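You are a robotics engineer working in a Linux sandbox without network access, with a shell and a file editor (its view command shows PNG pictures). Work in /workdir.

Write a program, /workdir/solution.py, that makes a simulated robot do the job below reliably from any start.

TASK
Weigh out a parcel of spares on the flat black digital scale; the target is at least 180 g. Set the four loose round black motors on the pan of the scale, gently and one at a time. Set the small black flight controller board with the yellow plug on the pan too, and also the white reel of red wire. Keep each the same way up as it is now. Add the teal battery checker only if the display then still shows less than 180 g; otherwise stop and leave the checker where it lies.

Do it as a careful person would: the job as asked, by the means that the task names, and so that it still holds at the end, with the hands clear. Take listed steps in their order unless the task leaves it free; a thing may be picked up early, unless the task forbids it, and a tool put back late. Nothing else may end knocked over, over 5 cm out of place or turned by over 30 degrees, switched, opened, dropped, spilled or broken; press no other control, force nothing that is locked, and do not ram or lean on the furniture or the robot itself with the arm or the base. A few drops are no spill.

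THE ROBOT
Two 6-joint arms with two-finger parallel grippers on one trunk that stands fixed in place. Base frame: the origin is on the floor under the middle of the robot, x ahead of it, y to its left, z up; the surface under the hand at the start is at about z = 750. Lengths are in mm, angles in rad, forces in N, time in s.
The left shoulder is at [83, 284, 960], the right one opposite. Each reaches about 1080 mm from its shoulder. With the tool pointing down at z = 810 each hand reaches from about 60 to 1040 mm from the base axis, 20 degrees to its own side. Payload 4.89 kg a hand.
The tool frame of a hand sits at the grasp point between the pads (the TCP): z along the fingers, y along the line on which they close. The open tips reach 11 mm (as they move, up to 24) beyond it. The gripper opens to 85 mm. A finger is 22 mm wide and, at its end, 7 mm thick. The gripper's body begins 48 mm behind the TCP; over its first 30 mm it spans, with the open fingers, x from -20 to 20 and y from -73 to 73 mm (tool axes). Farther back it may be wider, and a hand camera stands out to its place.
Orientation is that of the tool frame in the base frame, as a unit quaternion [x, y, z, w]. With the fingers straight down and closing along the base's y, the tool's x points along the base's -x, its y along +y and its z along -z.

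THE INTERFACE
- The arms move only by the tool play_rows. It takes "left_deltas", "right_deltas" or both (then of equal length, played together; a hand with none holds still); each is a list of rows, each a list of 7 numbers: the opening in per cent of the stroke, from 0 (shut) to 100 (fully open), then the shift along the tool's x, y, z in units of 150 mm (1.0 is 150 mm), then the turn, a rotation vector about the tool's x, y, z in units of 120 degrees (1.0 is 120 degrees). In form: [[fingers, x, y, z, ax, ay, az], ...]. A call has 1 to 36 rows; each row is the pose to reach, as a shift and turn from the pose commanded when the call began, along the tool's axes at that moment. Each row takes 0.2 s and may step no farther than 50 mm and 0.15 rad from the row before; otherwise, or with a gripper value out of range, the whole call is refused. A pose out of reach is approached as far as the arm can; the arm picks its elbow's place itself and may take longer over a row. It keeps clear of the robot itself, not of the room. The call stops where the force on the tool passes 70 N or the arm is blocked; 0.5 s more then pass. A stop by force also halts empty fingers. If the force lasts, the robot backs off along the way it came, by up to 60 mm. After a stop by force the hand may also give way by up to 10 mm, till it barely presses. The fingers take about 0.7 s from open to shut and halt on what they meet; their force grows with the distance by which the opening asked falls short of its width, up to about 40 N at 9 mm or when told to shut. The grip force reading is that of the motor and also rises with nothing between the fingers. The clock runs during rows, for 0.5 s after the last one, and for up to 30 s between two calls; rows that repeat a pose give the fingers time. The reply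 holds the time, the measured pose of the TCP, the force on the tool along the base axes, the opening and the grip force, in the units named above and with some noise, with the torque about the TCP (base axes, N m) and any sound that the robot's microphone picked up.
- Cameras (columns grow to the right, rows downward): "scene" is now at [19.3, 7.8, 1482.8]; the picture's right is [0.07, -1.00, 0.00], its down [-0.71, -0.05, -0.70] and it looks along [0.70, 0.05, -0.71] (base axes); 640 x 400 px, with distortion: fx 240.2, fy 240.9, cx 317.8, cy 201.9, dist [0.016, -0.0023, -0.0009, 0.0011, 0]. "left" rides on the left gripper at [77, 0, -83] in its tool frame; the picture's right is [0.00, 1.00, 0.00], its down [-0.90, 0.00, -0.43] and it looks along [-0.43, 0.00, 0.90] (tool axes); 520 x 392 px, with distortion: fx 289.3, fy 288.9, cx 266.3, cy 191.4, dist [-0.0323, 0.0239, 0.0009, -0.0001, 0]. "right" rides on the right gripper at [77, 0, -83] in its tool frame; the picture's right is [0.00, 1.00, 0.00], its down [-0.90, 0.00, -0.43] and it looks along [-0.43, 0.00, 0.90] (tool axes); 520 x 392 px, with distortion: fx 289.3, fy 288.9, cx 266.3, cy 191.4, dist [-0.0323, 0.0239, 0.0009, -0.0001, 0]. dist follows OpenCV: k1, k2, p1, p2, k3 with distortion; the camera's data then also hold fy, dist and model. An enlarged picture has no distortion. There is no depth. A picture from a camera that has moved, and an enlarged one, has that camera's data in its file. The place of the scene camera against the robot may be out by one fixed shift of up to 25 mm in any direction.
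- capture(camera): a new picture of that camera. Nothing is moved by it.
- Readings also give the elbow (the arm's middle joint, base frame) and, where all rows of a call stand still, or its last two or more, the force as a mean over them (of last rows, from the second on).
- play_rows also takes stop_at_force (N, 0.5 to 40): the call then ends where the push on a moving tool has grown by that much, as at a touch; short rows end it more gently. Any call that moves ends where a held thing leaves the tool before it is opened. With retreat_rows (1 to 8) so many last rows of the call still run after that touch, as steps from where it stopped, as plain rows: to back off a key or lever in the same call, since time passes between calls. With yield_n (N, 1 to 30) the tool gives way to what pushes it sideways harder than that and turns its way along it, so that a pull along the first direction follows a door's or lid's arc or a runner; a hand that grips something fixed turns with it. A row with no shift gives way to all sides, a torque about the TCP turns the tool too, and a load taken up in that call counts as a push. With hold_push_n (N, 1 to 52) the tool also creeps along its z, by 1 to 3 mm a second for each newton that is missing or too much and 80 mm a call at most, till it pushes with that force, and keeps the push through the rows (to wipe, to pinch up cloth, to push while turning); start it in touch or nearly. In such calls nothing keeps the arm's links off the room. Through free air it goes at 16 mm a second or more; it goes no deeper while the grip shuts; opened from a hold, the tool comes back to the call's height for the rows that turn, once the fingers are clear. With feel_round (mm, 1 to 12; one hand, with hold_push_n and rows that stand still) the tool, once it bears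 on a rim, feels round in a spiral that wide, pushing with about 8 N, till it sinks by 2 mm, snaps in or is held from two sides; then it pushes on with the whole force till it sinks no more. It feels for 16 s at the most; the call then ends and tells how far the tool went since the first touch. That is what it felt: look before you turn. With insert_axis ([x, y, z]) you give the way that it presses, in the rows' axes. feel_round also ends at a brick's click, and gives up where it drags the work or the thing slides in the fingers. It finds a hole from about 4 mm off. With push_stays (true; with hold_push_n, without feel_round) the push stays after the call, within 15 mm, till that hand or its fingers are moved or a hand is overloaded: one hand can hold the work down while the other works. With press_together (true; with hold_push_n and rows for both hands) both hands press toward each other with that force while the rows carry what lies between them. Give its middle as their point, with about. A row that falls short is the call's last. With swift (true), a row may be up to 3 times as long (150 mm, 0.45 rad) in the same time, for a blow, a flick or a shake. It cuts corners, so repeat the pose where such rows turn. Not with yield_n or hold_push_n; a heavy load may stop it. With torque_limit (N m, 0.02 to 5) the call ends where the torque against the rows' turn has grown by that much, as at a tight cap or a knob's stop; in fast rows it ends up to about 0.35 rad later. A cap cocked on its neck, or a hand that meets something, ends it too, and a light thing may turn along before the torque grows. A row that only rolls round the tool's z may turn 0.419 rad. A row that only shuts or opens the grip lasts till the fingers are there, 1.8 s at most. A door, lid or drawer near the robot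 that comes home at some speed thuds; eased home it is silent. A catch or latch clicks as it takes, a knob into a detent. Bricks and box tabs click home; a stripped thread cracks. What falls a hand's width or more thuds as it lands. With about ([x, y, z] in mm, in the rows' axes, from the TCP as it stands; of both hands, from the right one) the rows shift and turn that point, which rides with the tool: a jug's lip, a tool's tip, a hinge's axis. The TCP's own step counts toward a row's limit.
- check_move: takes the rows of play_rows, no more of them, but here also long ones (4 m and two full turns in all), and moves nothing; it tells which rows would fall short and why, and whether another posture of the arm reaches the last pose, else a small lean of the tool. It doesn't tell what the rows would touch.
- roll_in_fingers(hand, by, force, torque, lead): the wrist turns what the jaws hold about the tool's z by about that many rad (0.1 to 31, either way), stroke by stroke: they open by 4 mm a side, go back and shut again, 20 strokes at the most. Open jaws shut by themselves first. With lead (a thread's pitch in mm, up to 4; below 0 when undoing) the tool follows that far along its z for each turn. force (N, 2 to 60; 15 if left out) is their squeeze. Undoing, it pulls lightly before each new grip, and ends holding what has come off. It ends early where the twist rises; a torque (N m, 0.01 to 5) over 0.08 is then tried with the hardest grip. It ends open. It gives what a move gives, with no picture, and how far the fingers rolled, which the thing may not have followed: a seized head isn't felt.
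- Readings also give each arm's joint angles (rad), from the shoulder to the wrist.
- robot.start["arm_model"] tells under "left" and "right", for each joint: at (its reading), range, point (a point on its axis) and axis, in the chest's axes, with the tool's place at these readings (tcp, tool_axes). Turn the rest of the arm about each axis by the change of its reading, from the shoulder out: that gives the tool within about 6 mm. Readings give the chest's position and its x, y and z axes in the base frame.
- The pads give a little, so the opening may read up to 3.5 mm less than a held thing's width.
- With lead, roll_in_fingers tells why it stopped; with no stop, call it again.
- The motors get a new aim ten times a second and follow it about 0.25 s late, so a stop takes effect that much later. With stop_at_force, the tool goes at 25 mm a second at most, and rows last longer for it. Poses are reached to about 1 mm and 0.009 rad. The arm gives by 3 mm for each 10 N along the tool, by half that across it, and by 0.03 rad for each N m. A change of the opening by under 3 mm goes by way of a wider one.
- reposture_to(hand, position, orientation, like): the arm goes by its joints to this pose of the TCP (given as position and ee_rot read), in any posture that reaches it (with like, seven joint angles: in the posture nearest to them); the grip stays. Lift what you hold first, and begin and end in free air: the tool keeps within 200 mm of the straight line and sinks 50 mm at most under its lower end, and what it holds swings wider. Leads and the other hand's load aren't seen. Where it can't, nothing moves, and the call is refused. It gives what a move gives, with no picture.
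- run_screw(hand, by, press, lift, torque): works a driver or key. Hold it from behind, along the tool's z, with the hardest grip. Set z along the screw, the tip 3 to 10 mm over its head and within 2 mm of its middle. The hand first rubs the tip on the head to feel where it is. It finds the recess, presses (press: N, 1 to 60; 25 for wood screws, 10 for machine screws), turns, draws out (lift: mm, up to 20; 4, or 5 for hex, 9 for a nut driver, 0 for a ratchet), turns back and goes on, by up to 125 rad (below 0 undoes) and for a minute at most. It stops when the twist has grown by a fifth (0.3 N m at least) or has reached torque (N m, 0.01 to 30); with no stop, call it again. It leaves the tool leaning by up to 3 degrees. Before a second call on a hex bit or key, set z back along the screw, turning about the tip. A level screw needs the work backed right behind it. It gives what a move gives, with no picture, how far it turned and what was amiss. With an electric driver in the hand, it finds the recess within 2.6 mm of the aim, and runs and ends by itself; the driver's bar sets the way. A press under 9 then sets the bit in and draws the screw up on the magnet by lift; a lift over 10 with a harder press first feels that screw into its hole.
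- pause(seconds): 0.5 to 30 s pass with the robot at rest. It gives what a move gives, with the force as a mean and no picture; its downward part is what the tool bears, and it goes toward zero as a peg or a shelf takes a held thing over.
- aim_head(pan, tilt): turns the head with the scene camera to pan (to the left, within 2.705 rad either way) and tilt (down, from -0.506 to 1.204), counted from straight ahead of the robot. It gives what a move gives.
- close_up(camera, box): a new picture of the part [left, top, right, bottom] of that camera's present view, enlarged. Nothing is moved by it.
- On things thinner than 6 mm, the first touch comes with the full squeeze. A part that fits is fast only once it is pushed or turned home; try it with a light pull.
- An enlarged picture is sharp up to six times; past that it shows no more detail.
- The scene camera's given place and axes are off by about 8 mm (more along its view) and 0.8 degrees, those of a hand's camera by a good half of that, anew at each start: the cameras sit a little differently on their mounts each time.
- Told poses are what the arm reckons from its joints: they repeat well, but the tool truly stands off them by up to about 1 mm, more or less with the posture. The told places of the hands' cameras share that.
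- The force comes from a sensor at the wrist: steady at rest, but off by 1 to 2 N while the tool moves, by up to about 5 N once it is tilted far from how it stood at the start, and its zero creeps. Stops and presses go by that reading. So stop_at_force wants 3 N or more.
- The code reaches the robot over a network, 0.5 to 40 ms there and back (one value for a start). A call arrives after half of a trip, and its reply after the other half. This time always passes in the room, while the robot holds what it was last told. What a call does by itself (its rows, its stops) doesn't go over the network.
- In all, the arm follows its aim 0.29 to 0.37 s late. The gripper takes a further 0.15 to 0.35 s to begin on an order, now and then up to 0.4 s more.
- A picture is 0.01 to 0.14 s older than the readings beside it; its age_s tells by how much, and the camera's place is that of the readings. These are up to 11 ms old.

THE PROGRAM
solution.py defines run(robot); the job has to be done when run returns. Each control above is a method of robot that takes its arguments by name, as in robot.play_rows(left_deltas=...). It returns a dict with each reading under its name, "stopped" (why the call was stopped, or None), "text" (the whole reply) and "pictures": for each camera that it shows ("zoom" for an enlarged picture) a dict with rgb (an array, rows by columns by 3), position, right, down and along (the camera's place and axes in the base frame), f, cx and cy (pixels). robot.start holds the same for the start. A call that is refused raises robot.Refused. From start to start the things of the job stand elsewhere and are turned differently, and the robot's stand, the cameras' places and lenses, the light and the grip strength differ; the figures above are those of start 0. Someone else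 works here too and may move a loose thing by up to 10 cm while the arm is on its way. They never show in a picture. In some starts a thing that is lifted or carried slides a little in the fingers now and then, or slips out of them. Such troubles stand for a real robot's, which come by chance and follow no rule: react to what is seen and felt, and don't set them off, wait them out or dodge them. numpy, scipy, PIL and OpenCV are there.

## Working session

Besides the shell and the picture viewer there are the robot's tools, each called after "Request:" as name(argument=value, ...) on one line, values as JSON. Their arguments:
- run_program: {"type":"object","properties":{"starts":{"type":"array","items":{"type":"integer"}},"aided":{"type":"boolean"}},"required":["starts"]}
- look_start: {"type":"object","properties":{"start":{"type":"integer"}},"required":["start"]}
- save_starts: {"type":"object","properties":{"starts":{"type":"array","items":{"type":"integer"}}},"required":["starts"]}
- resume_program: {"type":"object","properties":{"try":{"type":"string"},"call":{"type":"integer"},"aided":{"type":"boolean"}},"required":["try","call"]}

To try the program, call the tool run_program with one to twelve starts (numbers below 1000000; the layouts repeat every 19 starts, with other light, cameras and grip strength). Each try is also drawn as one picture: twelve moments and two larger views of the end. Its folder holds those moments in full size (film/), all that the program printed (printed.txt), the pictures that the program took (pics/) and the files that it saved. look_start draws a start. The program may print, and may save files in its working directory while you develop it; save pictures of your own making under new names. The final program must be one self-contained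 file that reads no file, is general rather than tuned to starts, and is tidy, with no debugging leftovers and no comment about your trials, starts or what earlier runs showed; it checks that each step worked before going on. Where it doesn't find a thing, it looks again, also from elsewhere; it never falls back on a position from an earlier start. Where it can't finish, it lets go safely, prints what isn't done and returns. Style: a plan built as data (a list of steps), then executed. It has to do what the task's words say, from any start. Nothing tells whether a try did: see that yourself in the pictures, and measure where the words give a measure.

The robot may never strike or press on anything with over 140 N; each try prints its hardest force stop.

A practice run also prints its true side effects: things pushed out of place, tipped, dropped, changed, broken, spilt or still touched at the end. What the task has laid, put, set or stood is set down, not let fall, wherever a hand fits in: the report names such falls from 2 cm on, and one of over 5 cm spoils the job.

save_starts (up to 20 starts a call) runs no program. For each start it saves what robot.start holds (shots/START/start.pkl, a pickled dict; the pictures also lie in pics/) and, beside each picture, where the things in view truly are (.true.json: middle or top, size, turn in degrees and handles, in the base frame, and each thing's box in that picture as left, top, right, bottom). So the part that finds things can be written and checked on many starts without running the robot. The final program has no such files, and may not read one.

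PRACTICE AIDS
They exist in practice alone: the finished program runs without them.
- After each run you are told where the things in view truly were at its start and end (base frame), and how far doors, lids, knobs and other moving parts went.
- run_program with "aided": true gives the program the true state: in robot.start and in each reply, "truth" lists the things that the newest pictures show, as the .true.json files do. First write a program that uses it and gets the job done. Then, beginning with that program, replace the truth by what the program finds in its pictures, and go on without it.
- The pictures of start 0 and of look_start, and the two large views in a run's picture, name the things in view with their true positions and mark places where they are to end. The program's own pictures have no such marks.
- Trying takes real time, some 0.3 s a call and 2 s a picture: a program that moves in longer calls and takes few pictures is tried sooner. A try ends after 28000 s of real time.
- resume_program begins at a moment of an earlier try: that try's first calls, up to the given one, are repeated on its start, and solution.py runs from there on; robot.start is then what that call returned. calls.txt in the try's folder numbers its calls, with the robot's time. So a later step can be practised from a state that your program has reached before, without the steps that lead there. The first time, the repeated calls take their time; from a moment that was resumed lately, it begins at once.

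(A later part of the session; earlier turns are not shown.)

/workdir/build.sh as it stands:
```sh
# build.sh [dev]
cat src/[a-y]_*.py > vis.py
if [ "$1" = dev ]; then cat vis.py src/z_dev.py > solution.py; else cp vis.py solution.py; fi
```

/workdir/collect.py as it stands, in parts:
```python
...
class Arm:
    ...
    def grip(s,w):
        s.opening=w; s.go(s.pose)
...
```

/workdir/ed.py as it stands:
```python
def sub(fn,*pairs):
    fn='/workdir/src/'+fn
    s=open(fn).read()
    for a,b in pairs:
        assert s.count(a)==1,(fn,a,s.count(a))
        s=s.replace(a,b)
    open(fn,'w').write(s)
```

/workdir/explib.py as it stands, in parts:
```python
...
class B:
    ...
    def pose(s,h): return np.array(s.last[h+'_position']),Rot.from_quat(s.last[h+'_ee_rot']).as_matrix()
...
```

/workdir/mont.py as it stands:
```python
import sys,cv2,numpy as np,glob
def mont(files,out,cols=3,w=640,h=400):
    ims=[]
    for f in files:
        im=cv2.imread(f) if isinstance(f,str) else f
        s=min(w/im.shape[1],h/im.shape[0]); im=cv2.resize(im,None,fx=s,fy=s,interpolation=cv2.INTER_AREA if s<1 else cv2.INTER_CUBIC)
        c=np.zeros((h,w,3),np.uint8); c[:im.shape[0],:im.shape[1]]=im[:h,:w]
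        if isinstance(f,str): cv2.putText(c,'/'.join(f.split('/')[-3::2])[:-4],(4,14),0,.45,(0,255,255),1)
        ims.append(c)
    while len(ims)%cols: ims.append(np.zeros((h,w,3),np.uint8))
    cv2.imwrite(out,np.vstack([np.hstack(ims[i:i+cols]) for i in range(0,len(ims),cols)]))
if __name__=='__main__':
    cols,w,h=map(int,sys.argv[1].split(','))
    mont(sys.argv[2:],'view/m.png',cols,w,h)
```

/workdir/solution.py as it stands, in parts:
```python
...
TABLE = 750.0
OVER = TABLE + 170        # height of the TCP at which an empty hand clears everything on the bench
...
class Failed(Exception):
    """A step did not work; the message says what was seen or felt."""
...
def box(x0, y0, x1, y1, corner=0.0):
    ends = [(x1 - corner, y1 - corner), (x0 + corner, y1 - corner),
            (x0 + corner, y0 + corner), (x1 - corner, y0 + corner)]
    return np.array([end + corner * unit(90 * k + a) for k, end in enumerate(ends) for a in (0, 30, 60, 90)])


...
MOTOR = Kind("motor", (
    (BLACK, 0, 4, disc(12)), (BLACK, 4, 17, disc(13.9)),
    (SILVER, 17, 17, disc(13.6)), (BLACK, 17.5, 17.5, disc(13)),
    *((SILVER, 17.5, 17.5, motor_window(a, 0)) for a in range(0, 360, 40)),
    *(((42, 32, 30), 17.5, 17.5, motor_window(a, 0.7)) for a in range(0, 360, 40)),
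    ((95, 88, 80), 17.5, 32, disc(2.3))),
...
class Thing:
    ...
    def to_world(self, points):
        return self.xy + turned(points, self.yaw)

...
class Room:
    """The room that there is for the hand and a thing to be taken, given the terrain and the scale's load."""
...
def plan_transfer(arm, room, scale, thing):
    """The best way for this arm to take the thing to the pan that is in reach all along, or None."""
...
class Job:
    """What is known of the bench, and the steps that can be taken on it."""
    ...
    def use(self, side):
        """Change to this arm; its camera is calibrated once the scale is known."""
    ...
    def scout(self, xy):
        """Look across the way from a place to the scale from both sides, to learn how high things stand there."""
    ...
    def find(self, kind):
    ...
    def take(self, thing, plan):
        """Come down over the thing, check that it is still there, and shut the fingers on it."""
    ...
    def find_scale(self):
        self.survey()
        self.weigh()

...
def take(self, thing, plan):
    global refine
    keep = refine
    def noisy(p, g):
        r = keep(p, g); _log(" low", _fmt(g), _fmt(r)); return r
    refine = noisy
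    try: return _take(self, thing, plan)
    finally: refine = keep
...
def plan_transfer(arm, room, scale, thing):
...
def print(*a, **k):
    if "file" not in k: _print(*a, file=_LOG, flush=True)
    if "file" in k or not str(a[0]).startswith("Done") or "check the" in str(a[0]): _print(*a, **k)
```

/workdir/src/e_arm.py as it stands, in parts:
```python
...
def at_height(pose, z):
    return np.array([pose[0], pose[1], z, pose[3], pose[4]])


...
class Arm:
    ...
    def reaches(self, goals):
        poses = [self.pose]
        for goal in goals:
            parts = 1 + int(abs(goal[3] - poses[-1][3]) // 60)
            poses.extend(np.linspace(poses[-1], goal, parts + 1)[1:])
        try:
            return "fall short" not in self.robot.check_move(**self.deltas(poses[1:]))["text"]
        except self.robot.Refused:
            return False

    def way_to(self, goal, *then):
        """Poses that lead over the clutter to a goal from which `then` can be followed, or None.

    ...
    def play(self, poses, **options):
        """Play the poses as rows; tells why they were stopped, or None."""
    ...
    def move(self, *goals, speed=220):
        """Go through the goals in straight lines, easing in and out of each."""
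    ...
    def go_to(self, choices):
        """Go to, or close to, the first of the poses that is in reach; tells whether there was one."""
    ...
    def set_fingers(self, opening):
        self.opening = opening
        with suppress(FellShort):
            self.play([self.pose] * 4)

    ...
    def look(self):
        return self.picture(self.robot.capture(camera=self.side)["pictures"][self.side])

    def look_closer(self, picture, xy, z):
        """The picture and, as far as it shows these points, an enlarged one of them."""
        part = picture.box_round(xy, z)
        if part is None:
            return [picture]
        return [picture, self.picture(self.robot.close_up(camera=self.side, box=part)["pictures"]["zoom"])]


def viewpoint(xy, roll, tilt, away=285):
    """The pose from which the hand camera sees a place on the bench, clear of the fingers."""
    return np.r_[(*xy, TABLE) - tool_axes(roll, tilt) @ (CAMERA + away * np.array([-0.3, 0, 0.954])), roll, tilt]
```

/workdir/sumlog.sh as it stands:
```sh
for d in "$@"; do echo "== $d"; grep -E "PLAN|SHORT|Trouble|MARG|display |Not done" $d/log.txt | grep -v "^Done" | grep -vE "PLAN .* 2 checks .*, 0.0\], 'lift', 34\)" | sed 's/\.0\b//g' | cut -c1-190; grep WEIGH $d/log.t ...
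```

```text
truly, at the end (base frame, mm): wire reel middle [514.0, 126.0, 782.0], turned -47.0 degrees; digital scale pan top [540.0, 165.0, 768.0], turned 0.0 degrees; flight controller board middle [571.0, 168.0, 772.0], turned -41.0 degrees; spare motor middle [559.0, 218.0, 770.0], turned -167.0 degrees; spare motor middle [485.0, 217.0, 770.0], turned 85.0 degrees; spare motor middle [522.0, 218.0, 770.0], turned 52.0 degrees; spare motor middle [598.0, 218.0, 770.0], turned 149.0 degrees; flux brush middle [525.0, -476.0, 758.0], turned 88.0 degrees; battery pack middle [558.0, -322.0, 766.0], turned 3.0 degrees; speed controller board middle [600.0, -510.0, 753.0], turned -82.0 degrees; blue prop nut middle [651.0, 398.0, 789.0], turned -90.0 degrees; spare motor's bell middle [485.0, 217.0, 780.0], turned to -0.0 degrees (shut 0.0, open 360.0); yellow propeller middle [647.0, 410.0, 784.0], turned -90.0 degrees; battery pack middle [560.0, -265.0, 764.0], turned -4.0 degrees; test lead socket middle [613.0, -355.0, 754.0], turned -90.0 degrees; spare motor's bell middle [522.0, 218.0, 780.0], turned to 0.0 degrees (shut 0.0, open 360.0)
truly, parts that move: pitch stick turns from -25 (shut) to 25 (open) degrees: 0 at the start, 0 to 0 on the way, 0 at the end; radio power switch turns from -18 (shut) to 18 (open) degrees: -18 at the start, -18 to -18 on the way, -18 at the end; pitch stick gimbal turns from -22 (shut) to 22 (open) degrees: -0 at the start, -0 to -0 on the way, -0 at the end; throttle stick turns from -25 (shut) to 25 (open) degrees: -25 at the start, -25 to -25 on the way, -25 at the end; throttle stick gimbal turns from -22 (shut) to 22 (open) degrees: -0 at the start, -0 to -0 on the way, -0 at the end; arm switch turns from -18 (shut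) to 18 (open) degrees: -18 at the start, -18 to -18 on the way, -18 at the end; spare motor's bell turns from 0 (shut) to 360 (open) degrees: 0 at the start, -0.7 to 0.2 on the way, -0 at the end; digital scale tare button slides from 0 (shut) to 2 (open) mm: -0 at the start, -0 to -0 on the way, -0 at the end
Done: check the parcel; 227 g.

start 49: the program ran to its end; ended at 492 s after 283 calls; force stops 0; side effects: none; picture: runs/014_start49/film.png
truly, at the start (base frame, mm): wire reel middle [408.0, -306.0, 764.0], turned -14.0 degrees; digital scale pan top [540.0, 165.0, 768.0], turned 0.0 degrees; flight controller board middle [916.0, 105.0, 754.0], turned -102.0 degrees; spare motor middle [268.0, -49.0, 752.0], turned -40.0 degrees; spare motor middle [393.0, 86.0, 752.0], turned -139.0 degrees; spare motor middle [392.0, 157.0, 752.0], turned -151.0 degrees; power supply switch middle [759.0, -339.0, 866.0], turned to -18.0 degrees (shut -18.0, open 18.0); pitch stick middle [589.0, -184.0, 804.0], turned to 0.0 degrees (shut -25.0, open 25.0); battery pack middle [558.0, -322.0, 766.0], turned 3.0 degrees; black battery wire middle [628.0, -313.0, 758.0]; red battery wire middle [628.0, -275.0, 758.0]; red battery wire middle [629.0, -324.0, 758.0]; black battery wire middle [629.0, -265.0, 758.0]; battery pack middle [560.0, -265.0, 764.0], turned -4.0 degrees; pitch stick gimbal middle [589.0, -184.0, 786.0], turned to -0.0 degrees (shut -22.0, open 22.0); voltage dial middle [726.0, -339.0, 786.0], turned to -100.0 degrees (shut -100.0, open 100.0)
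truly, at the end (base frame, mm): wire reel middle [501.0, 128.0, 782.0], turned -57.0 degrees; digital scale pan top [540.0, 165.0, 768.0], turned 0.0 degrees; flight controller board middle [575.0, 170.0, 772.0], turned -40.0 degrees; spare motor middle [480.0, 216.0, 770.0], turned -69.0 degrees; spare motor middle [597.0, 218.0, 770.0], turned -151.0 degrees; flux brush middle [525.0, -476.0, 758.0], turned 88.0 degrees; battery pack middle [558.0, -322.0, 766.0], turned 3.0 degrees; speed controller board middle [600.0, -510.0, 753.0], turned -82.0 degrees; spare motor's bell middle [480.0, 216.0, 780.0], turned to 0.3 degrees (shut 0.0, open 360.0); yellow propeller middle [647.0, 410.0, 784.0], turned -90.0 degrees; battery pack middle [560.0, -265.0, 764.0], turned -4.0 degrees; test lead socket middle [613.0, -355.0, 754.0], turned -90.0 degrees; power board middle [635.0, -440.0, 753.0], turned -102.0 degrees; spare motor's bell middle [522.0, 217.0, 780.0], turned to 1.3 degrees (shut 0.0, open 360.0); rear right motor middle [651.0, 398.0, 772.0], turned to -0.0 degrees (shut 0.0, open 360.0); soldering iron cord middle [610.0, -586.0, 757.0]
truly, parts that move: power supply switch turns from -18 (shut) to 18 (open) degrees: -18 at the start, -18 to -18 on the way, -18 at the end; pitch stick turns from -25 (shut) to 25 (open) degrees: 0 at the start, 0 to 0 on the way, 0 at the end; pitch stick gimbal turns from -22 (shut) to 22 (open) degrees: -0 at the start, -0 to -0 on the way, -0 at the end; voltage dial turns from -100 (shut) to 100 (open) degrees: -100 at the start, -100 to -100 on the way, -100 at the end; rear right motor turns from 0 (shut) to 360 (open) degrees: -0 at the start, -0 to -0 on the way, -0 at the end; digital scale tare button slides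 from 0 (shut) to 2 (open) mm: -0 at the start, -0 to -0 on the way, -0 at the end; spare motor's bell turns from 0 (shut) to 360 (open) degrees: 0 at the start, 0 to 0 on the way, 0 at the end; spare motor's bell turns from 0 (shut) to 360 (open) degrees: 0 at the start, 0 to 0 on the way, -0 at the end
Trouble (set the reel of red wire on the pan): the right arm was stopped: stopped in row 11 (right hand): the held thing left the tool; the commanded pose is now the measured one.
Done: check the parcel; 227 g.

start 50: the program ran to its end; ended at 455 s after 246 calls; force stops 0; side effects: none; picture: runs/014_start50/film.png
truly, at the start (base frame, mm): wire reel middle [338.0, -186.0, 764.0], turned 140.0 degrees; digital scale pan top [490.0, 215.0, 768.0], turned 0.0 degrees; flight controller board middle [893.0, 165.0, 754.0], turned -85.0 degrees; spare motor middle [436.0, -44.0, 752.0], turned 107.0 degrees; spare motor middle [365.0, 100.0, 752.0], turned -51.0 degrees; spare motor middle [303.0, 145.0, 752.0], turned -65.0 degrees; spare motor middle [242.0, 198.0, 752.0], turned 58.0 degrees; blue prop nut middle [601.0, 448.0, 789.0], turned -90.0 degrees; yellow propeller middle [597.0, 460.0, 784.0], turned -90.0 degrees; front battery strap middle [696.0, 432.0, 796.0], turned to 0.0 degrees (shut -20.0, open 20.0); drone's battery socket middle [638.0, 538.0, 791.0], turned 61.0 degrees; rear battery strap middle [699.0, 470.0, 786.0], turned to 0.0 degrees (shut -20.0, open 20.0); rear right motor middle [601.0, 448.0, 772.0], turned to -0.0 degrees (shut 0.0, open 360.0); black drone power wire middle [661.0, 520.0, 781.0]; red drone power wire middle [658.0, 520.0, 778.0]; throttle stick middle [521.0, -48.0, 802.0], turned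 to -25.0 degrees (shut -25.0, open 25.0)
truly, at the end (base frame, mm): wire reel middle [531.0, 179.0, 782.0], turned 79.0 degrees; digital scale pan top [490.0, 215.0, 768.0], turned 0.0 degrees; flight controller board middle [458.0, 220.0, 772.0], turned 140.0 degrees; spare motor middle [434.0, 269.0, 770.0], turned 107.0 degrees; spare motor middle [547.0, 268.0, 770.0], turned -52.0 degrees; spare motor middle [507.0, 268.0, 770.0], turned -65.0 degrees; spare motor middle [470.0, 269.0, 770.0], turned 27.0 degrees; flux brush middle [475.0, -426.0, 758.0], turned 88.0 degrees; spare motor's bell middle [434.0, 269.0, 780.0], turned to -0.3 degrees (shut 0.0, open 360.0); speed controller board middle [550.0, -460.0, 753.0], turned -82.0 degrees; blue prop nut middle [601.0, 448.0, 789.0], turned -90.0 degrees; spare motor's bell middle [470.0, 269.0, 780.0], turned to 0.0 degrees (shut 0.0, open 360.0); yellow propeller middle [597.0, 460.0, 784.0], turned -90.0 degrees; soldering iron cord middle [560.0, -536.0, 757.0]; spare motor's bell middle [507.0, 268.0, 780.0], turned to -0.2 degrees (shut 0.0, open 360.0); rear right motor middle [601.0, 448.0, 772.0], turned to -0.0 degrees (shut 0.0, open 360.0)
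truly, parts that move: front battery strap turns from -20 (shut) to 20 (open) degrees: 0 at the start, 0 to 0 on the way, 0 at the end; rear battery strap turns from -20 (shut) to 20 (open) degrees: 0 at the start, 0 to 0 on the way, 0 at the end; rear right motor turns from 0 (shut) to 360 (open) degrees: -0 at the start, -0 to -0 on the way, -0 at the end; throttle stick turns from -25 (shut) to 25 (open) degrees: -25 at the start, -25 to -25 on the way, -25 at the end; pitch stick turns from -25 (shut) to 25 (open) degrees: 0 at the start, 0 to 0 on the way, 0 at the end; radio power switch turns from -18 (shut) to 18 (open) degrees: -18 at the start, -18 to -18 on the way, -18 at the end; throttle stick gimbal turns from -22 (shut) to 22 (open) degrees: -0 at the start, -0 to -0 on the way, -0 at the end; pitch stick gimbal turns from -22 (shut) to 22 (open) degrees: -0 at the start, -0 to -0 on the way, -0 at the end
Done: check the parcel; 227 g.

start 51: the program ran to its end; ended at 464 s after 293 calls; force stops 0; side effects: none; picture: runs/014_start51/film.png
truly, at the start (base frame, mm): wire reel middle [257.0, -271.0, 764.0], turned 101.0 degrees; digital scale pan top [540.0, 215.0, 768.0], turned 0.0 degrees; flight controller board middle [937.0, 172.0, 754.0], turned 166.0 degrees; spare motor middle [423.0, 116.0, 752.0], turned -97.0 degrees; spare motor middle [302.0, 171.0, 752.0], turned -15.0 degrees; blue prop nut middle [651.0, 448.0, 789.0], turned -90.0 degrees; yellow propeller middle [647.0, 460.0, 784.0], turned -90.0 degrees; green prop nut middle [715.0, 331.0, 789.0], turned -90.0 degrees; front battery strap middle [746.0, 432.0, 796.0], turned to 0.0 degrees (shut -20.0, open 20.0); pink propeller middle [699.0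, 330.0, 784.0], turned -90.0 degrees; rear right motor middle [651.0, 448.0, 772.0], turned to -0.0 degrees (shut 0.0, open 360.0); front right motor middle [715.0, 331.0, 772.0], turned to -0.0 degrees (shut 0.0, open 360.0); rear battery strap middle [749.0, 470.0, 786.0], turned to 0.0 degrees (shut -20.0, open 20.0); racing drone middle [751.0, 451.0, 782.0], turned 28.0 degrees; drone's battery socket middle [688.0, 538.0, 791.0], turned 61.0 degrees; black drone power wire middle [711.0, 520.0, 781.0]
truly, at the end (base frame, mm): wire reel middle [581.0, 178.0, 782.0], turned 68.0 degrees; digital scale pan top [540.0, 215.0, 768.0], turned 0.0 degrees; flight controller board middle [507.0, 221.0, 772.0], turned 142.0 degrees; spare motor middle [598.0, 269.0, 770.0], turned -97.0 degrees; spare motor middle [486.0, 270.0, 770.0], turned 16.0 degrees; spare motor middle [521.0, 269.0, 770.0], turned -14.0 degrees; spare motor middle [557.0, 269.0, 770.0], turned 10.0 degrees; flux brush middle [525.0, -426.0, 758.0], turned 88.0 degrees; spare motor's bell middle [486.0, 270.0, 780.0], turned to 0.5 degrees (shut 0.0, open 360.0); spare motor's bell middle [521.0, 269.0, 780.0], turned to 0.7 degrees (shut 0.0, open 360.0); speed controller board middle [600.0, -460.0, 753.0], turned -82.0 degrees; spare motor's bell middle [557.0, 269.0, 780.0], turned to 0.1 degrees (shut 0.0, open 360.0); blue prop nut middle [651.0, 448.0, 789.0], turned -90.0 degrees; yellow propeller middle [647.0, 460.0, 784.0], turned -90.0 degrees; battery pack middle [558.0, -272.0, 766.0], turned 3.0 degrees; soldering iron cord middle [610.0, -536.0, 757.0]
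truly, parts that move: front battery strap turns from -20 (shut) to 20 (open) degrees: 0 at the start, 0 to 0 on the way, 0 at the end; rear right motor turns from 0 (shut) to 360 (open) degrees: -0 at the start, -0 to -0 on the way, -0 at the end; front right motor turns from 0 (shut) to 360 (open) degrees: -0 at the start, -0 to -0 on the way, -0 at the end; rear battery strap turns from -20 (shut) to 20 (open) degrees: 0 at the start, 0 to 0 on the way, 0 at the end; throttle stick turns from -25 (shut) to 25 (open) degrees: -25 at the start, -25 to -25 on the way, -25 at the end; pitch stick turns from -25 (shut) to 25 (open) degrees: 0 at the start, 0 to 0 on the way, 0 at the end; throttle stick gimbal turns from -22 (shut) to 22 (open) degrees: -0 at the start, -0 to -0 on the way, -0 at the end; pitch stick gimbal turns from -22 (shut) to 22 (open) degrees: -0 at the start, -0 to -0 on the way, -0 at the end
Trouble (set motor 3 of 4 on the pan): the motor is no longer under the hand.
Done: check the parcel; 227 g.

start 52: the program ran to its end; ended at 437 s after 260 calls; force stops 0; side effects: none; picture: runs/014_start52/film.png
truly, at the start (base frame, mm): wire reel middle [446.0, -211.0, 764.0], turned 43.0 degrees; digital scale pan top [590.0, 165.0, 768.0], turned 0.0 degrees; flight controller board middle [988.0, 117.0, 754.0], turned 171.0 degrees; spare motor middle [311.0, -39.0, 752.0], turned 174.0 degrees; spare motor middle [321.0, 62.0, 752.0], turned 73.0 degrees; spare motor middle [381.0, 96.0, 752.0], turned -161.0 degrees; power supply switch middle [809.0, -339.0, 866.0], turned to -18.0 degrees (shut -18.0, open 18.0); blue prop nut middle [701.0, 398.0, 789.0], turned -90.0 degrees; yellow propeller middle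 [697.0, 410.0, 784.0], turned -90.0 degrees; rear right motor middle [701.0, 398.0, 772.0], turned to -0.0 degrees (shut 0.0, open 360.0); voltage dial middle [776.0, -339.0, 786.0], turned to -100.0 degrees (shut -100.0, open 100.0); pitch stick middle [639.0, -184.0, 804.0], turned to 0.0 degrees (shut -25.0, open 25.0); charger start key middle [819.0, -206.0, 808.0], slid to -0.0 (shut 0.0, open 2.0); black battery wire middle [678.0, -313.0, 758.0]; red battery wire middle [679.0, -324.0, 758.0]; red battery wire middle [678.0, -275.0, 758.0]
truly, at the end (base frame, mm): wire reel middle [630.0, 129.0, 782.0], turned 12.0 degrees; digital scale pan top [590.0, 165.0, 768.0], turned 0.0 degrees; flight controller board middle [555.0, 172.0, 772.0], turned 141.0 degrees; spare motor middle [647.0, 218.0, 770.0], turned -170.0 degrees; spare motor middle [534.0, 218.0, 770.0], turned 143.0 degrees; spare motor middle [572.0, 219.0, 770.0], turned 73.0 degrees; spare motor middle [608.0, 219.0, 770.0], turned -161.0 degrees; flux brush middle [575.0, -476.0, 758.0], turned 88.0 degrees; battery pack middle [608.0, -322.0, 766.0], turned 3.0 degrees; spare motor's bell middle [534.0, 218.0, 780.0], turned to -0.3 degrees (shut 0.0, open 360.0); speed controller board middle [650.0, -510.0, 753.0], turned -82.0 degrees; battery checker middle [350.0, -190.0, 761.0], turned -90.0 degrees; spare motor's bell middle [572.0, 219.0, 780.0], turned to 0.1 degrees (shut 0.0, open 360.0); battery pack middle [610.0, -265.0, 764.0], turned -4.0 degrees; blue prop nut middle [701.0, 398.0, 789.0], turned -90.0 degrees; yellow propeller middle [697.0, 410.0, 784.0], turned -90.0 degrees
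truly, parts that move: power supply switch turns from -18 (shut) to 18 (open) degrees: -18 at the start, -18 to -18 on the way, -18 at the end; rear right motor turns from 0 (shut) to 360 (open) degrees: -0 at the start, -0 to -0 on the way, -0 at the end; voltage dial turns from -100 (shut) to 100 (open) degrees: -100 at the start, -100 to -100 on the way, -100 at the end; pitch stick turns from -25 (shut) to 25 (open) degrees: 0 at the start, 0 to 0 on the way, 0 at the end; charger start key slides from 0 (shut) to 2 (open) mm: -0 at the start, -0 to -0 on the way, -0 at the end; digital scale tare button slides from 0 (shut) to 2 (open) mm: -0 at the start, -0 to -0 on the way, -0 at the end; front right motor turns from 0 (shut) to 360 (open) degrees: -0 at the start, -0 to -0 on the way, -0 at the end; throttle stick turns from -25 (shut) to 25 (open) degrees: -25 at the start, -25 to -25 on the way, -25 at the end
Trouble (set the reel of red wire on the pan): the wire reel is no longer under the hand.
Done: check the parcel; 227 g.

start 53: the program ran to its end; ended at 473 s after 292 calls; force stops 0; side effects: none; picture: runs/014_start53/film.png
truly, at the start (base frame, mm): wire reel middle [322.0, -407.0, 764.0], turned 17.0 degrees; digital scale pan top [490.0, 115.0, 768.0], turned 0.0 degrees; flight controller board middle [916.0, 186.0, 754.0], turned -91.0 degrees; spare motor middle [326.0, -106.0, 752.0], turned 162.0 degrees; spare motor middle [245.0, -21.0, 752.0], turned 83.0 degrees; spare motor middle [252.0, 21.0, 752.0], turned 123.0 degrees; spare motor middle [243.0, 66.0, 752.0], turned -78.0 degrees; green prop nut middle [665.0, 231.0, 789.0], turned -90.0 degrees; pink propeller middle [649.0, 231.0, 784.0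], turned -90.0 degrees; blue prop nut middle [601.0, 348.0, 789.0], turned -90.0 degrees; front battery strap middle [696.0, 332.0, 796.0], turned to 0.0 degrees (shut -20.0, open 20.0); yellow propeller middle [597.0, 360.0, 784.0], turned -90.0 degrees; pitch stick middle [539.0, -234.0, 804.0], turned to 0.0 degrees (shut -25.0, open 25.0); front right motor middle [665.0, 231.0, 772.0], turned to -0.0 degrees (shut 0.0, open 360.0); power supply switch middle [709.0, -389.0, 866.0], turned to -18.0 degrees (shut -18.0, open 18.0); rear right motor middle [601.0, 348.0, 772.0], turned to -0.0 degrees (shut 0.0, open 360.0)
truly, at the end (base frame, mm): wire reel middle [452.0, 77.0, 782.0], turned -13.0 degrees; digital scale pan top [490.0, 115.0, 768.0], turned 0.0 degrees; flight controller board middle [522.0, 122.0, 772.0], turned -41.0 degrees; spare motor middle [471.0, 169.0, 770.0], turned 162.0 degrees; spare motor middle [437.0, 163.0, 770.0], turned 53.0 degrees; spare motor middle [506.0, 169.0, 770.0], turned 72.0 degrees; spare motor middle [546.0, 168.0, 770.0], turned -87.0 degrees; battery pack middle [508.0, -372.0, 766.0], turned 3.0 degrees; flux brush middle [475.0, -526.0, 758.0], turned 88.0 degrees; battery pack middle [510.0, -315.0, 764.0], turned -4.0 degrees; test lead socket middle [563.0, -405.0, 754.0], turned -90.0 degrees; blue prop nut middle [601.0, 348.0, 789.0], turned -90.0 degrees; yellow propeller middle [597.0, 360.0, 784.0], turned -90.0 degrees; speed controller board middle [550.0, -560.0, 753.0], turned -82.0 degrees; red battery wire middle [579.0, -373.0, 758.0]; power board middle [585.0, -490.0, 753.0], turned -102.0 degrees
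truly, parts that move: front battery strap turns from -20 (shut) to 20 (open) degrees: 0 at the start, 0 to 0 on the way, 0 at the end; pitch stick turns from -25 (shut) to 25 (open) degrees: 0 at the start, 0 to 0 on the way, 0 at the end; front right motor turns from 0 (shut) to 360 (open) degrees: -0 at the start, -0 to -0 on the way, -0 at the end; power supply switch turns from -18 (shut) to 18 (open) degrees: -18 at the start, -18 to -18 on the way, -18 at the end; rear right motor turns from 0 (shut) to 360 (open) degrees: -0 at the start, -0 to -0 on the way, -0 at the end; pitch stick gimbal turns from -22 (shut) to 22 (open) degrees: -0 at the start, -0 to -0 on the way, -0 at the end; radio power switch turns from -18 (shut) to 18 (open) degrees: -18 at the start, -18 to -18 on the way, -18 at the end; digital scale tare button slides from 0 (shut) to 2 (open) mm: -0 at the start, -0 to -0 on the way, -0 at the end
Done: check the parcel; 227 g.
```

```bash
cd /workdir && sh sumlog.sh runs/014_* | grep -vE "held thing|WEIGH|MARGINAL on pan wire" | cut -c1-170; for s in 42 43 44 45 46 47 48 49 50 51 52 53; do ls runs/014_start$s/pics/*zoom.png | sort -t/ -k4 -n | tail -2 | head -1; done > /tmp/l; python3 mont.py 4,400,300 $(cat /tmp/l)
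```

```text
== runs/014_start42
Trouble (set motor 1 of 4 on the pan): the motor has slipped out.
PLAN left fligh(950.3,115,y196,s0.77) 1.6s 2 checks ([953, 113, 776, -29, -15], [771, 42, 820, -29, -15], [588, 170, 794, -38, -15], 'lift', 44)
== runs/014_start43
Trouble (set motor 3 of 4 on the pan): the fingers shut to 0 mm, which is not the motor.
PLAN left motor(252.3,244.1,y32,s0.59) 1.8s 40 checks ([257, 244, 781, 0, 15], [467, 131, 815, 0, 15], [527, 219, 799, 0, 15], 'lift', 34)
PLAN left fligh(896.8,58.5,y125,s0.72) 1.4s 15 checks ([900, 58, 776, -10, -15], [869, 15, 820, 52, -15], [588, 173, 794, 52, -15], 'lift', 44)
== runs/014_start44
PLAN left motor(449.8,-65,y23,s0.52) 1.8s 2 checks ([445, -65, 781, 0, -15], [468, 52, 815, 0, -15], [542, 168, 799, 0, -15], 'lift', 34)
PLAN left motor(216.9,172.2,y1,s0.58) 2.0s 34 checks ([219, 168, 781, -60, 25], [372, 117, 815, -60, 25], [475, 166, 799, -30, 25], 'lift', 34)
  SHORT l [372.4, 116.7, 814.9, -60, 25] [373.4, 121.2, 814.7]
Trouble (set motor 3 of 4 on the pan): the left arm fell short of a pose.
PLAN left motor(217,172.2,y0,s0.55) 2.0s 18 checks ([213, 169, 781, 40, -15], [390, 116, 815, 40, -15], [466, 164, 799, 30, -15], 'lift', 34)
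Trouble (set motor 3 of 4 on the pan): the fingers shut to 0 mm, which is not the motor.
== runs/014_start45
== runs/014_start46
PLAN left fligh(970.2,118.7,y140,s0.74) 1.3s 10 checks ([973, 119, 776, 5, -15], [808, 69, 810, -128, -15], [542, 218, 794, -128, -15], 'lift', 34)
Trouble (set the flight controller board on the pan): the flight controller board has slipped out.
PLAN left fligh(971,119.4,y139,s0.75) 1.7s 8 checks ([974, 120, 776, 4, -15], [808, 70, 810, -128, -15], [541, 220, 794, -128, -15], 'lift', 34)
PLAN right wire (336.6,-264.6,y0,s0.87) 1.8s 2 checks ([337, -265, 771, 0, 0], [583, 132, 815, -15, 0], [629, 179, 789, -30, 0], 'lift', 44)
== runs/014_start47
PLAN left fligh(941,125.7,y241,s0.73) 1.8s 14 checks ([944, 127, 776, 16, -15], [742, 22, 810, -39, -15], [591, 168, 794, -39, -15], 'lift', 34)
PLAN right wire (329.4,-362.8,y0,s0.91) 1.8s 40 checks ([332, -363, 773, 0, 15], [417, -117, 807, 0, 15], [503, 129, 791, 30, 15], 'lift', 34)
== runs/014_start48
PLAN left fligh(961.8,88.5,y143,s0.78) 1.3s 9 checks ([961, 91, 776, 98, 35], [671, 53, 820, 142, 35], [580, 165, 794, 142, 35], 'lift', 44)
== runs/014_start49
PLAN left fligh(922.7,93.7,y124,s0.74) 1.7s 10 checks ([926, 93, 776, -11, -15], [858, 7, 820, 51, -15], [590, 172, 794, 51, -15], 'lift', 44)
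PLAN right wire (451.4,-111.2,y0,s0.87) 1.8s 2 checks ([448, -110, 774, 160, 25], [423, -64, 808, 160, 25], [498, 133, 792, 120, 25], 'lift', 34)
== runs/014_start50
  SHORT l [227, 138.6, 944, 75, -14] [351.1, 142.4, 949.1]
== runs/014_start51
Trouble (set motor 3 of 4 on the pan): the motor is no longer under the hand.
PLAN right wire (256,-270,y0,s0.84) 1.8s 40 checks ([258, -270, 773, 0, 15], [545, 154, 817, 0, 15], [581, 178, 791, -30, 15], 'lift', 44)
== runs/014_start52
PLAN left fligh(978.5,112.5,y37,s0.72) 1.8s 10 checks ([976, 113, 776, -8, -15], [734, 18, 810, -38, -15], [542, 174, 794, -38, -15], 'lift', 34)
Trouble (set the reel of red wire on the pan): the wire reel is no longer under the hand.
== runs/014_start53
PLAN left fligh(921.5,175.5,y136,s0.82) 1.8s 2 checks ([924, 176, 774, 1, 0], [706, -1, 818, 52, 0], [537, 123, 792, 52, 0], 'lift', 44)
PLAN right wire (322.8,-408.8,y0,s0.91) 1.9s 40 checks ([325, -409, 773, 0, 15], [389, -166, 807, 0, 15], [453, 77, 791, -30, 15], 'lift', 34)
```

View /workdir/view/m.png

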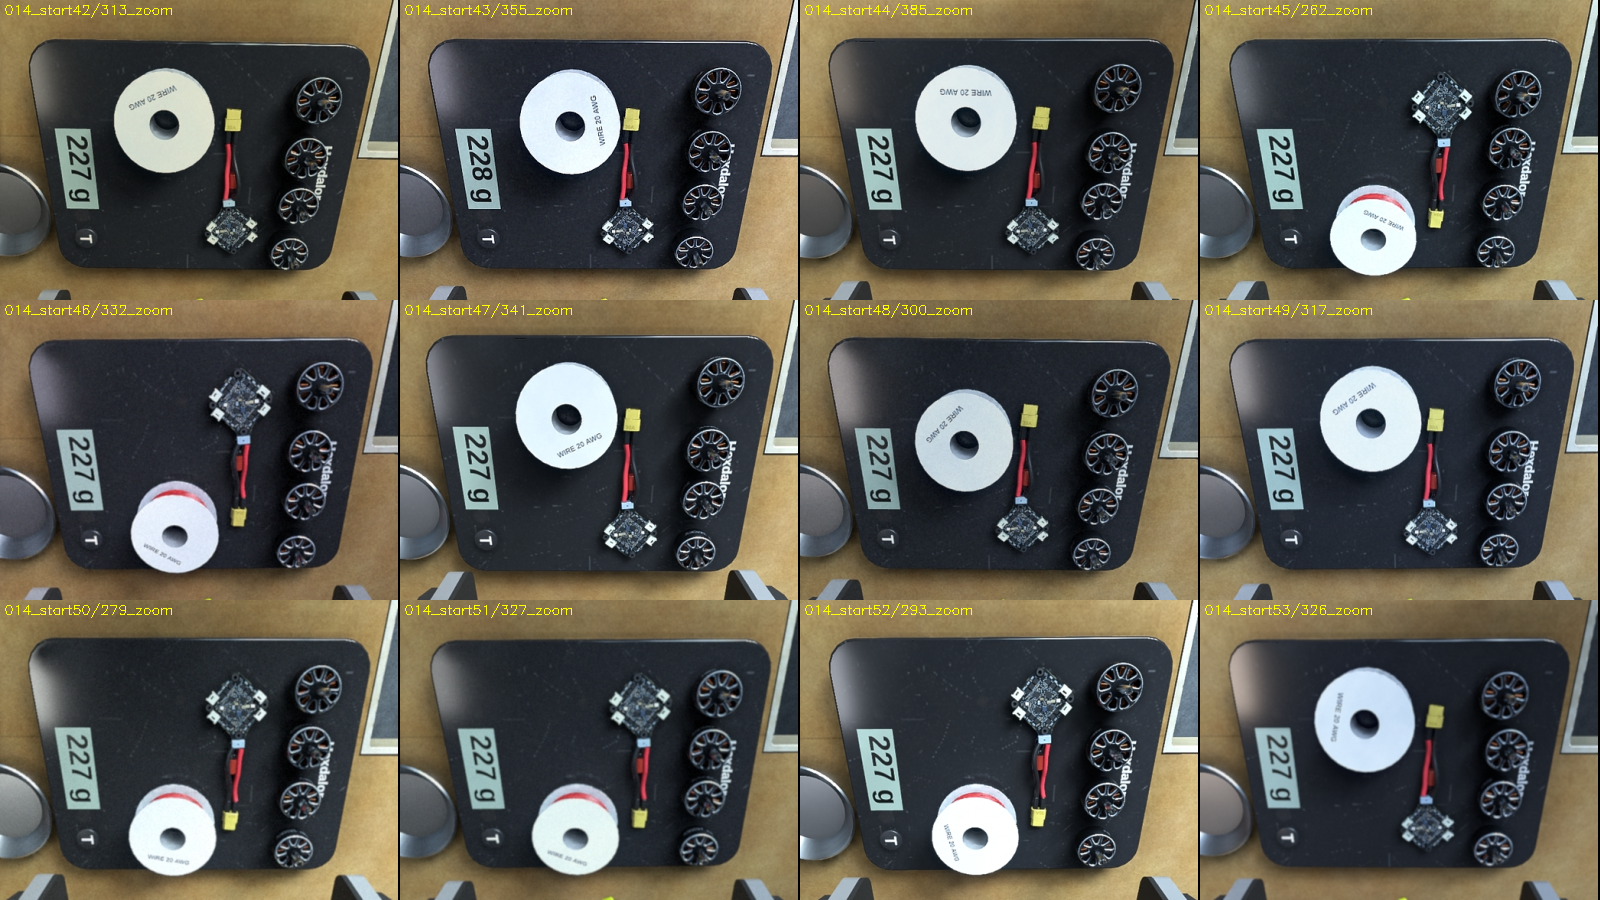

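```bash
cd /workdir && grep -B5 -A5 SHORT runs/014_start50/log.txt | cut -c1-200; grep -B9 -A9 SHORT runs/014_start44/log.txt | cut -c1-160; grep -n -B3 -A6 "play_rows" runs/014_start50/calls.txt | sed -n '1,3p'; awk '{t=$2; if (t-p>7) print; p=t}' runs/014_start50/calls.txt | head
```

```text
WEIGH 62 scale(491.3,197.3,y-1,s0.75) [('motor', [16.0, 72.0], 0.53), ('motor', [57.0, 72.0], 0.52)]
Done: set motor 2 of 4 on the pan; 62 g.
  play l t155 [241.2, 200.5, 938.9, 0.0, 0.0] [241.4, 200.4, 939.1] w 85.1 F [-0.3, 0.1, 0.1]  
 search motor(243.0,198.3,y18,s0.55)
  play l t160 [205.4, 247.3, 944.0, -52.5, -14.0] [206.2, 245.4, 943.3] w 85.1 F [0.3, -0.5, -0.2]  
  SHORT l [227.0, 138.6, 944.0, 75.0, -14.0] [351.1, 142.4, 949.1]
  play l t170 [205.4, 149.3, 944.0, 52.5, -14.0] [205.1, 149.5, 944.2] w 85.1 F [0.1, 0.6, 1.4]  
PLAN left motor(243.0,198.3,y18,s0.55) 1.9s 2 checks ([243.0, 198.0, 778.0, 0.0, 0.0], [382.0, 208.0, 812.0, 0.0, 0.0], [471.0, 269.0, 796.0, -31.0, 0.0], 'lift', 34)
  play l t176 [243.0, 198.3, 823.5, 0.0, 0.0] [242.6, 198.5, 824.2] w 44.6 F [-0.2, 0.4, 0.4]  
 low motor(243.0,198.3,y18,s0.55) motor(242.9,198.2,y18,s0.50)
  play l t178 [242.9, 198.2, 823.5, 0.0, 0.0] [242.6, 197.6, 823.1] w 44.6 F [-0.4, 0.7, 0.2]  
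  play l t186 [200.9, 231.8, 944.0, -75.0, -14.0] [202.0, 230.5, 943.7] w 85.1 F [-0.5, -0.9, 0.8]  
  play l t191 [200.9, 112.5, 944.0, 75.0, -14.0] [204.2, 112.4, 944.1] w 85.1 F [-0.3, -0.7, 0.5]  
PLAN left motor(216.9,172.2,y1,s0.58) 2.0s 34 checks ([219.0, 168.0, 781.0, -60.0, 25.0], [372.0, 117.0, 815.0, -60.0, 25.0], [475.0, 166.0, 799.0, -30.0, 25.0]
  play l t201 [219.4, 167.9, 825.9, -60.0, 25.0] [217.4, 168.7, 825.9] w 44.5 F [-0.7, -0.8, -1.1]  
 low motor(216.9,172.2,y1,s0.58) motor(216.9,171.9,y1,s0.58)
  play l t202 [219.4, 167.6, 825.9, -60.0, 25.0] [219.4, 167.8, 826.0] w 44.5 F [-0.3, -0.4, -0.7]  
  play l t205 [219.4, 167.6, 780.9, -60.0, 25.0] [219.9, 167.8, 780.4] w 44.5 F [0.1, 0.0, -0.6]  
  play l t207 [219.4, 167.6, 780.9, -60.0, 25.0] [218.9, 167.9, 781.5] w 28.0 F [-0.4, -0.4, -0.7]  
  play l t208 [219.4, 167.6, 814.9, -60.0, 25.0] [219.1, 167.5, 814.7] w 28.0 F [-0.1, -0.6, -2.1]  
  SHORT l [372.4, 116.7, 814.9, -60.0, 25.0] [373.4, 121.2, 814.7]
  play l t212 [373.4, 121.2, 814.7, -58.2, 25.2] [373.3, 121.2, 814.7] w 28.0 F [0.1, -0.6, -1.4]  
  play l t215 [219.4, 167.6, 814.9, -60.0, 25.0] [220.0, 167.7, 814.1] w 28.0 F [0.7, -0.2, -1.3]  
  play l t217 [219.4, 167.6, 796.9, -60.0, 25.0] [219.8, 167.9, 797.5] w 28.0 F [-0.4, -1.2, -0.4]  
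  play l t222 [219.4, 167.6, 774.9, -60.0, 25.0] [218.9, 166.9, 781.5] w 28.0 F [-0.8, -0.3, -0.5] TOUCH 
  play l t224 [219.4, 167.6, 781.5, -60.0, 25.0] [220.0, 168.0, 781.4] w 37.1 F [-0.3, -0.4, -0.6]  
  play l t226 [219.4, 167.6, 821.5, -60.0, 25.0] [219.2, 167.9, 821.3] w 37.1 F [0.3, -0.1, -1.4]  
Trouble (set motor 3 of 4 on the pan): the left arm fell short of a pose.
  play l t227 [219.4, 167.6, 920.0, -60.0, 25.0] [219.0, 167.1, 920.0] w 37.1 F [-0.3, 0.0, -1.7]  
  play l t230 [484.5, 97.0, 929.4, 0.0, 0.0] [484.9, 96.7, 929.1] w 85.1 F [-0.5, 0.7, 0.7]  
1-1 0.1 s check_move
2:2 2.5 s play_rows
3-3 2.5 s check_move
13 22.0 s check_move
34 65.3 s check_move
97 167.9 s play_rows
149 281.6 s check_move
186 346.4 s play_rows
```

```bash
cd /workdir && python3 - <<'E'
from ed import sub
sub('e_arm.py',
('''        poses = [self.pose]
        for goal in goals:
            step = goal - poses[-1]
            if np.abs(step).max() > 0.05:
                count = math.ceil(max(np.linalg.norm(step[:3]) / (0.2 * speed), np.linalg.norm(step[3:]) / 7.5))
                pace = np.convolve(np.ones(count), np.ones(3))
                poses.extend(poses[-1] + np.outer(np.cumsum(pace) / pace.sum(), step))
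        stopped = self.play([*poses[1:], poses[-1]])
        if stopped:
            raise Failed(f"the {self.side} arm was stopped: {stopped}")
''','''        for goal in goals:
            step = goal - self.pose
            if np.abs(step).max() > 0.05:
                count = math.ceil(max(np.linalg.norm(step[:3]) / (0.2 * speed), np.linalg.norm(step[3:]) / 7.5))
                pace = np.convolve(np.ones(count), (1, 1, 1, 0))
                stopped = self.play(self.pose + np.outer(np.cumsum(pace) / pace.sum(), step))
                if stopped:
                    raise Failed(f"the {self.side} arm was stopped: {stopped}")
'''))
E
cat > faults.py <<'E'

# ---- experiment (development only)
def run(robot):
    job = Job(robot); job.find_scale()
    k = int(robot.start["left_position"][0] * 10) % 2
    done = []
    for n, off in enumerate((-12, -6, -2, 3) if k else (-9, -4, 0, -15)):
        for _ in range(3):
            try:
                thing = job.find(MOTOR); job.scout(thing.xy)
                room = Room(job.terrain, job.scale, [], thing)
                plan = plan_transfer(job.use("left"), room, job.scale, thing)
                job.take(thing, plan); arm = job.arm
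                xy = job.scale.to_world((-84 + off, 70 - 48 * n))
                arm.move(at_height(arm.pose, plan.route[0][2]), speed=140)
                arm.move(np.r_[xy + plan.grip[:2] - thing.xy, arm.pose[2:]], speed=140)
                arm.set_fingers(50); arm.move(at_height(arm.pose, OVER)); print("dropped", off, xy); break
            except Failed as f: print(f)
    for roll in (0, 60):
        job.arm.go_to([viewpoint(job.scale.xy - (110, 0), roll, 0)])
        job.arm.look_closer(job.arm.look(), job.scale.xy - (110, 0) + box(-130, -130, 130, 130), TABLE)
E
sh build.sh dev; cat faults.py >> solution.py;  python3 -c "import solution"; rm -f log.txt
```

```text
(no output)
```

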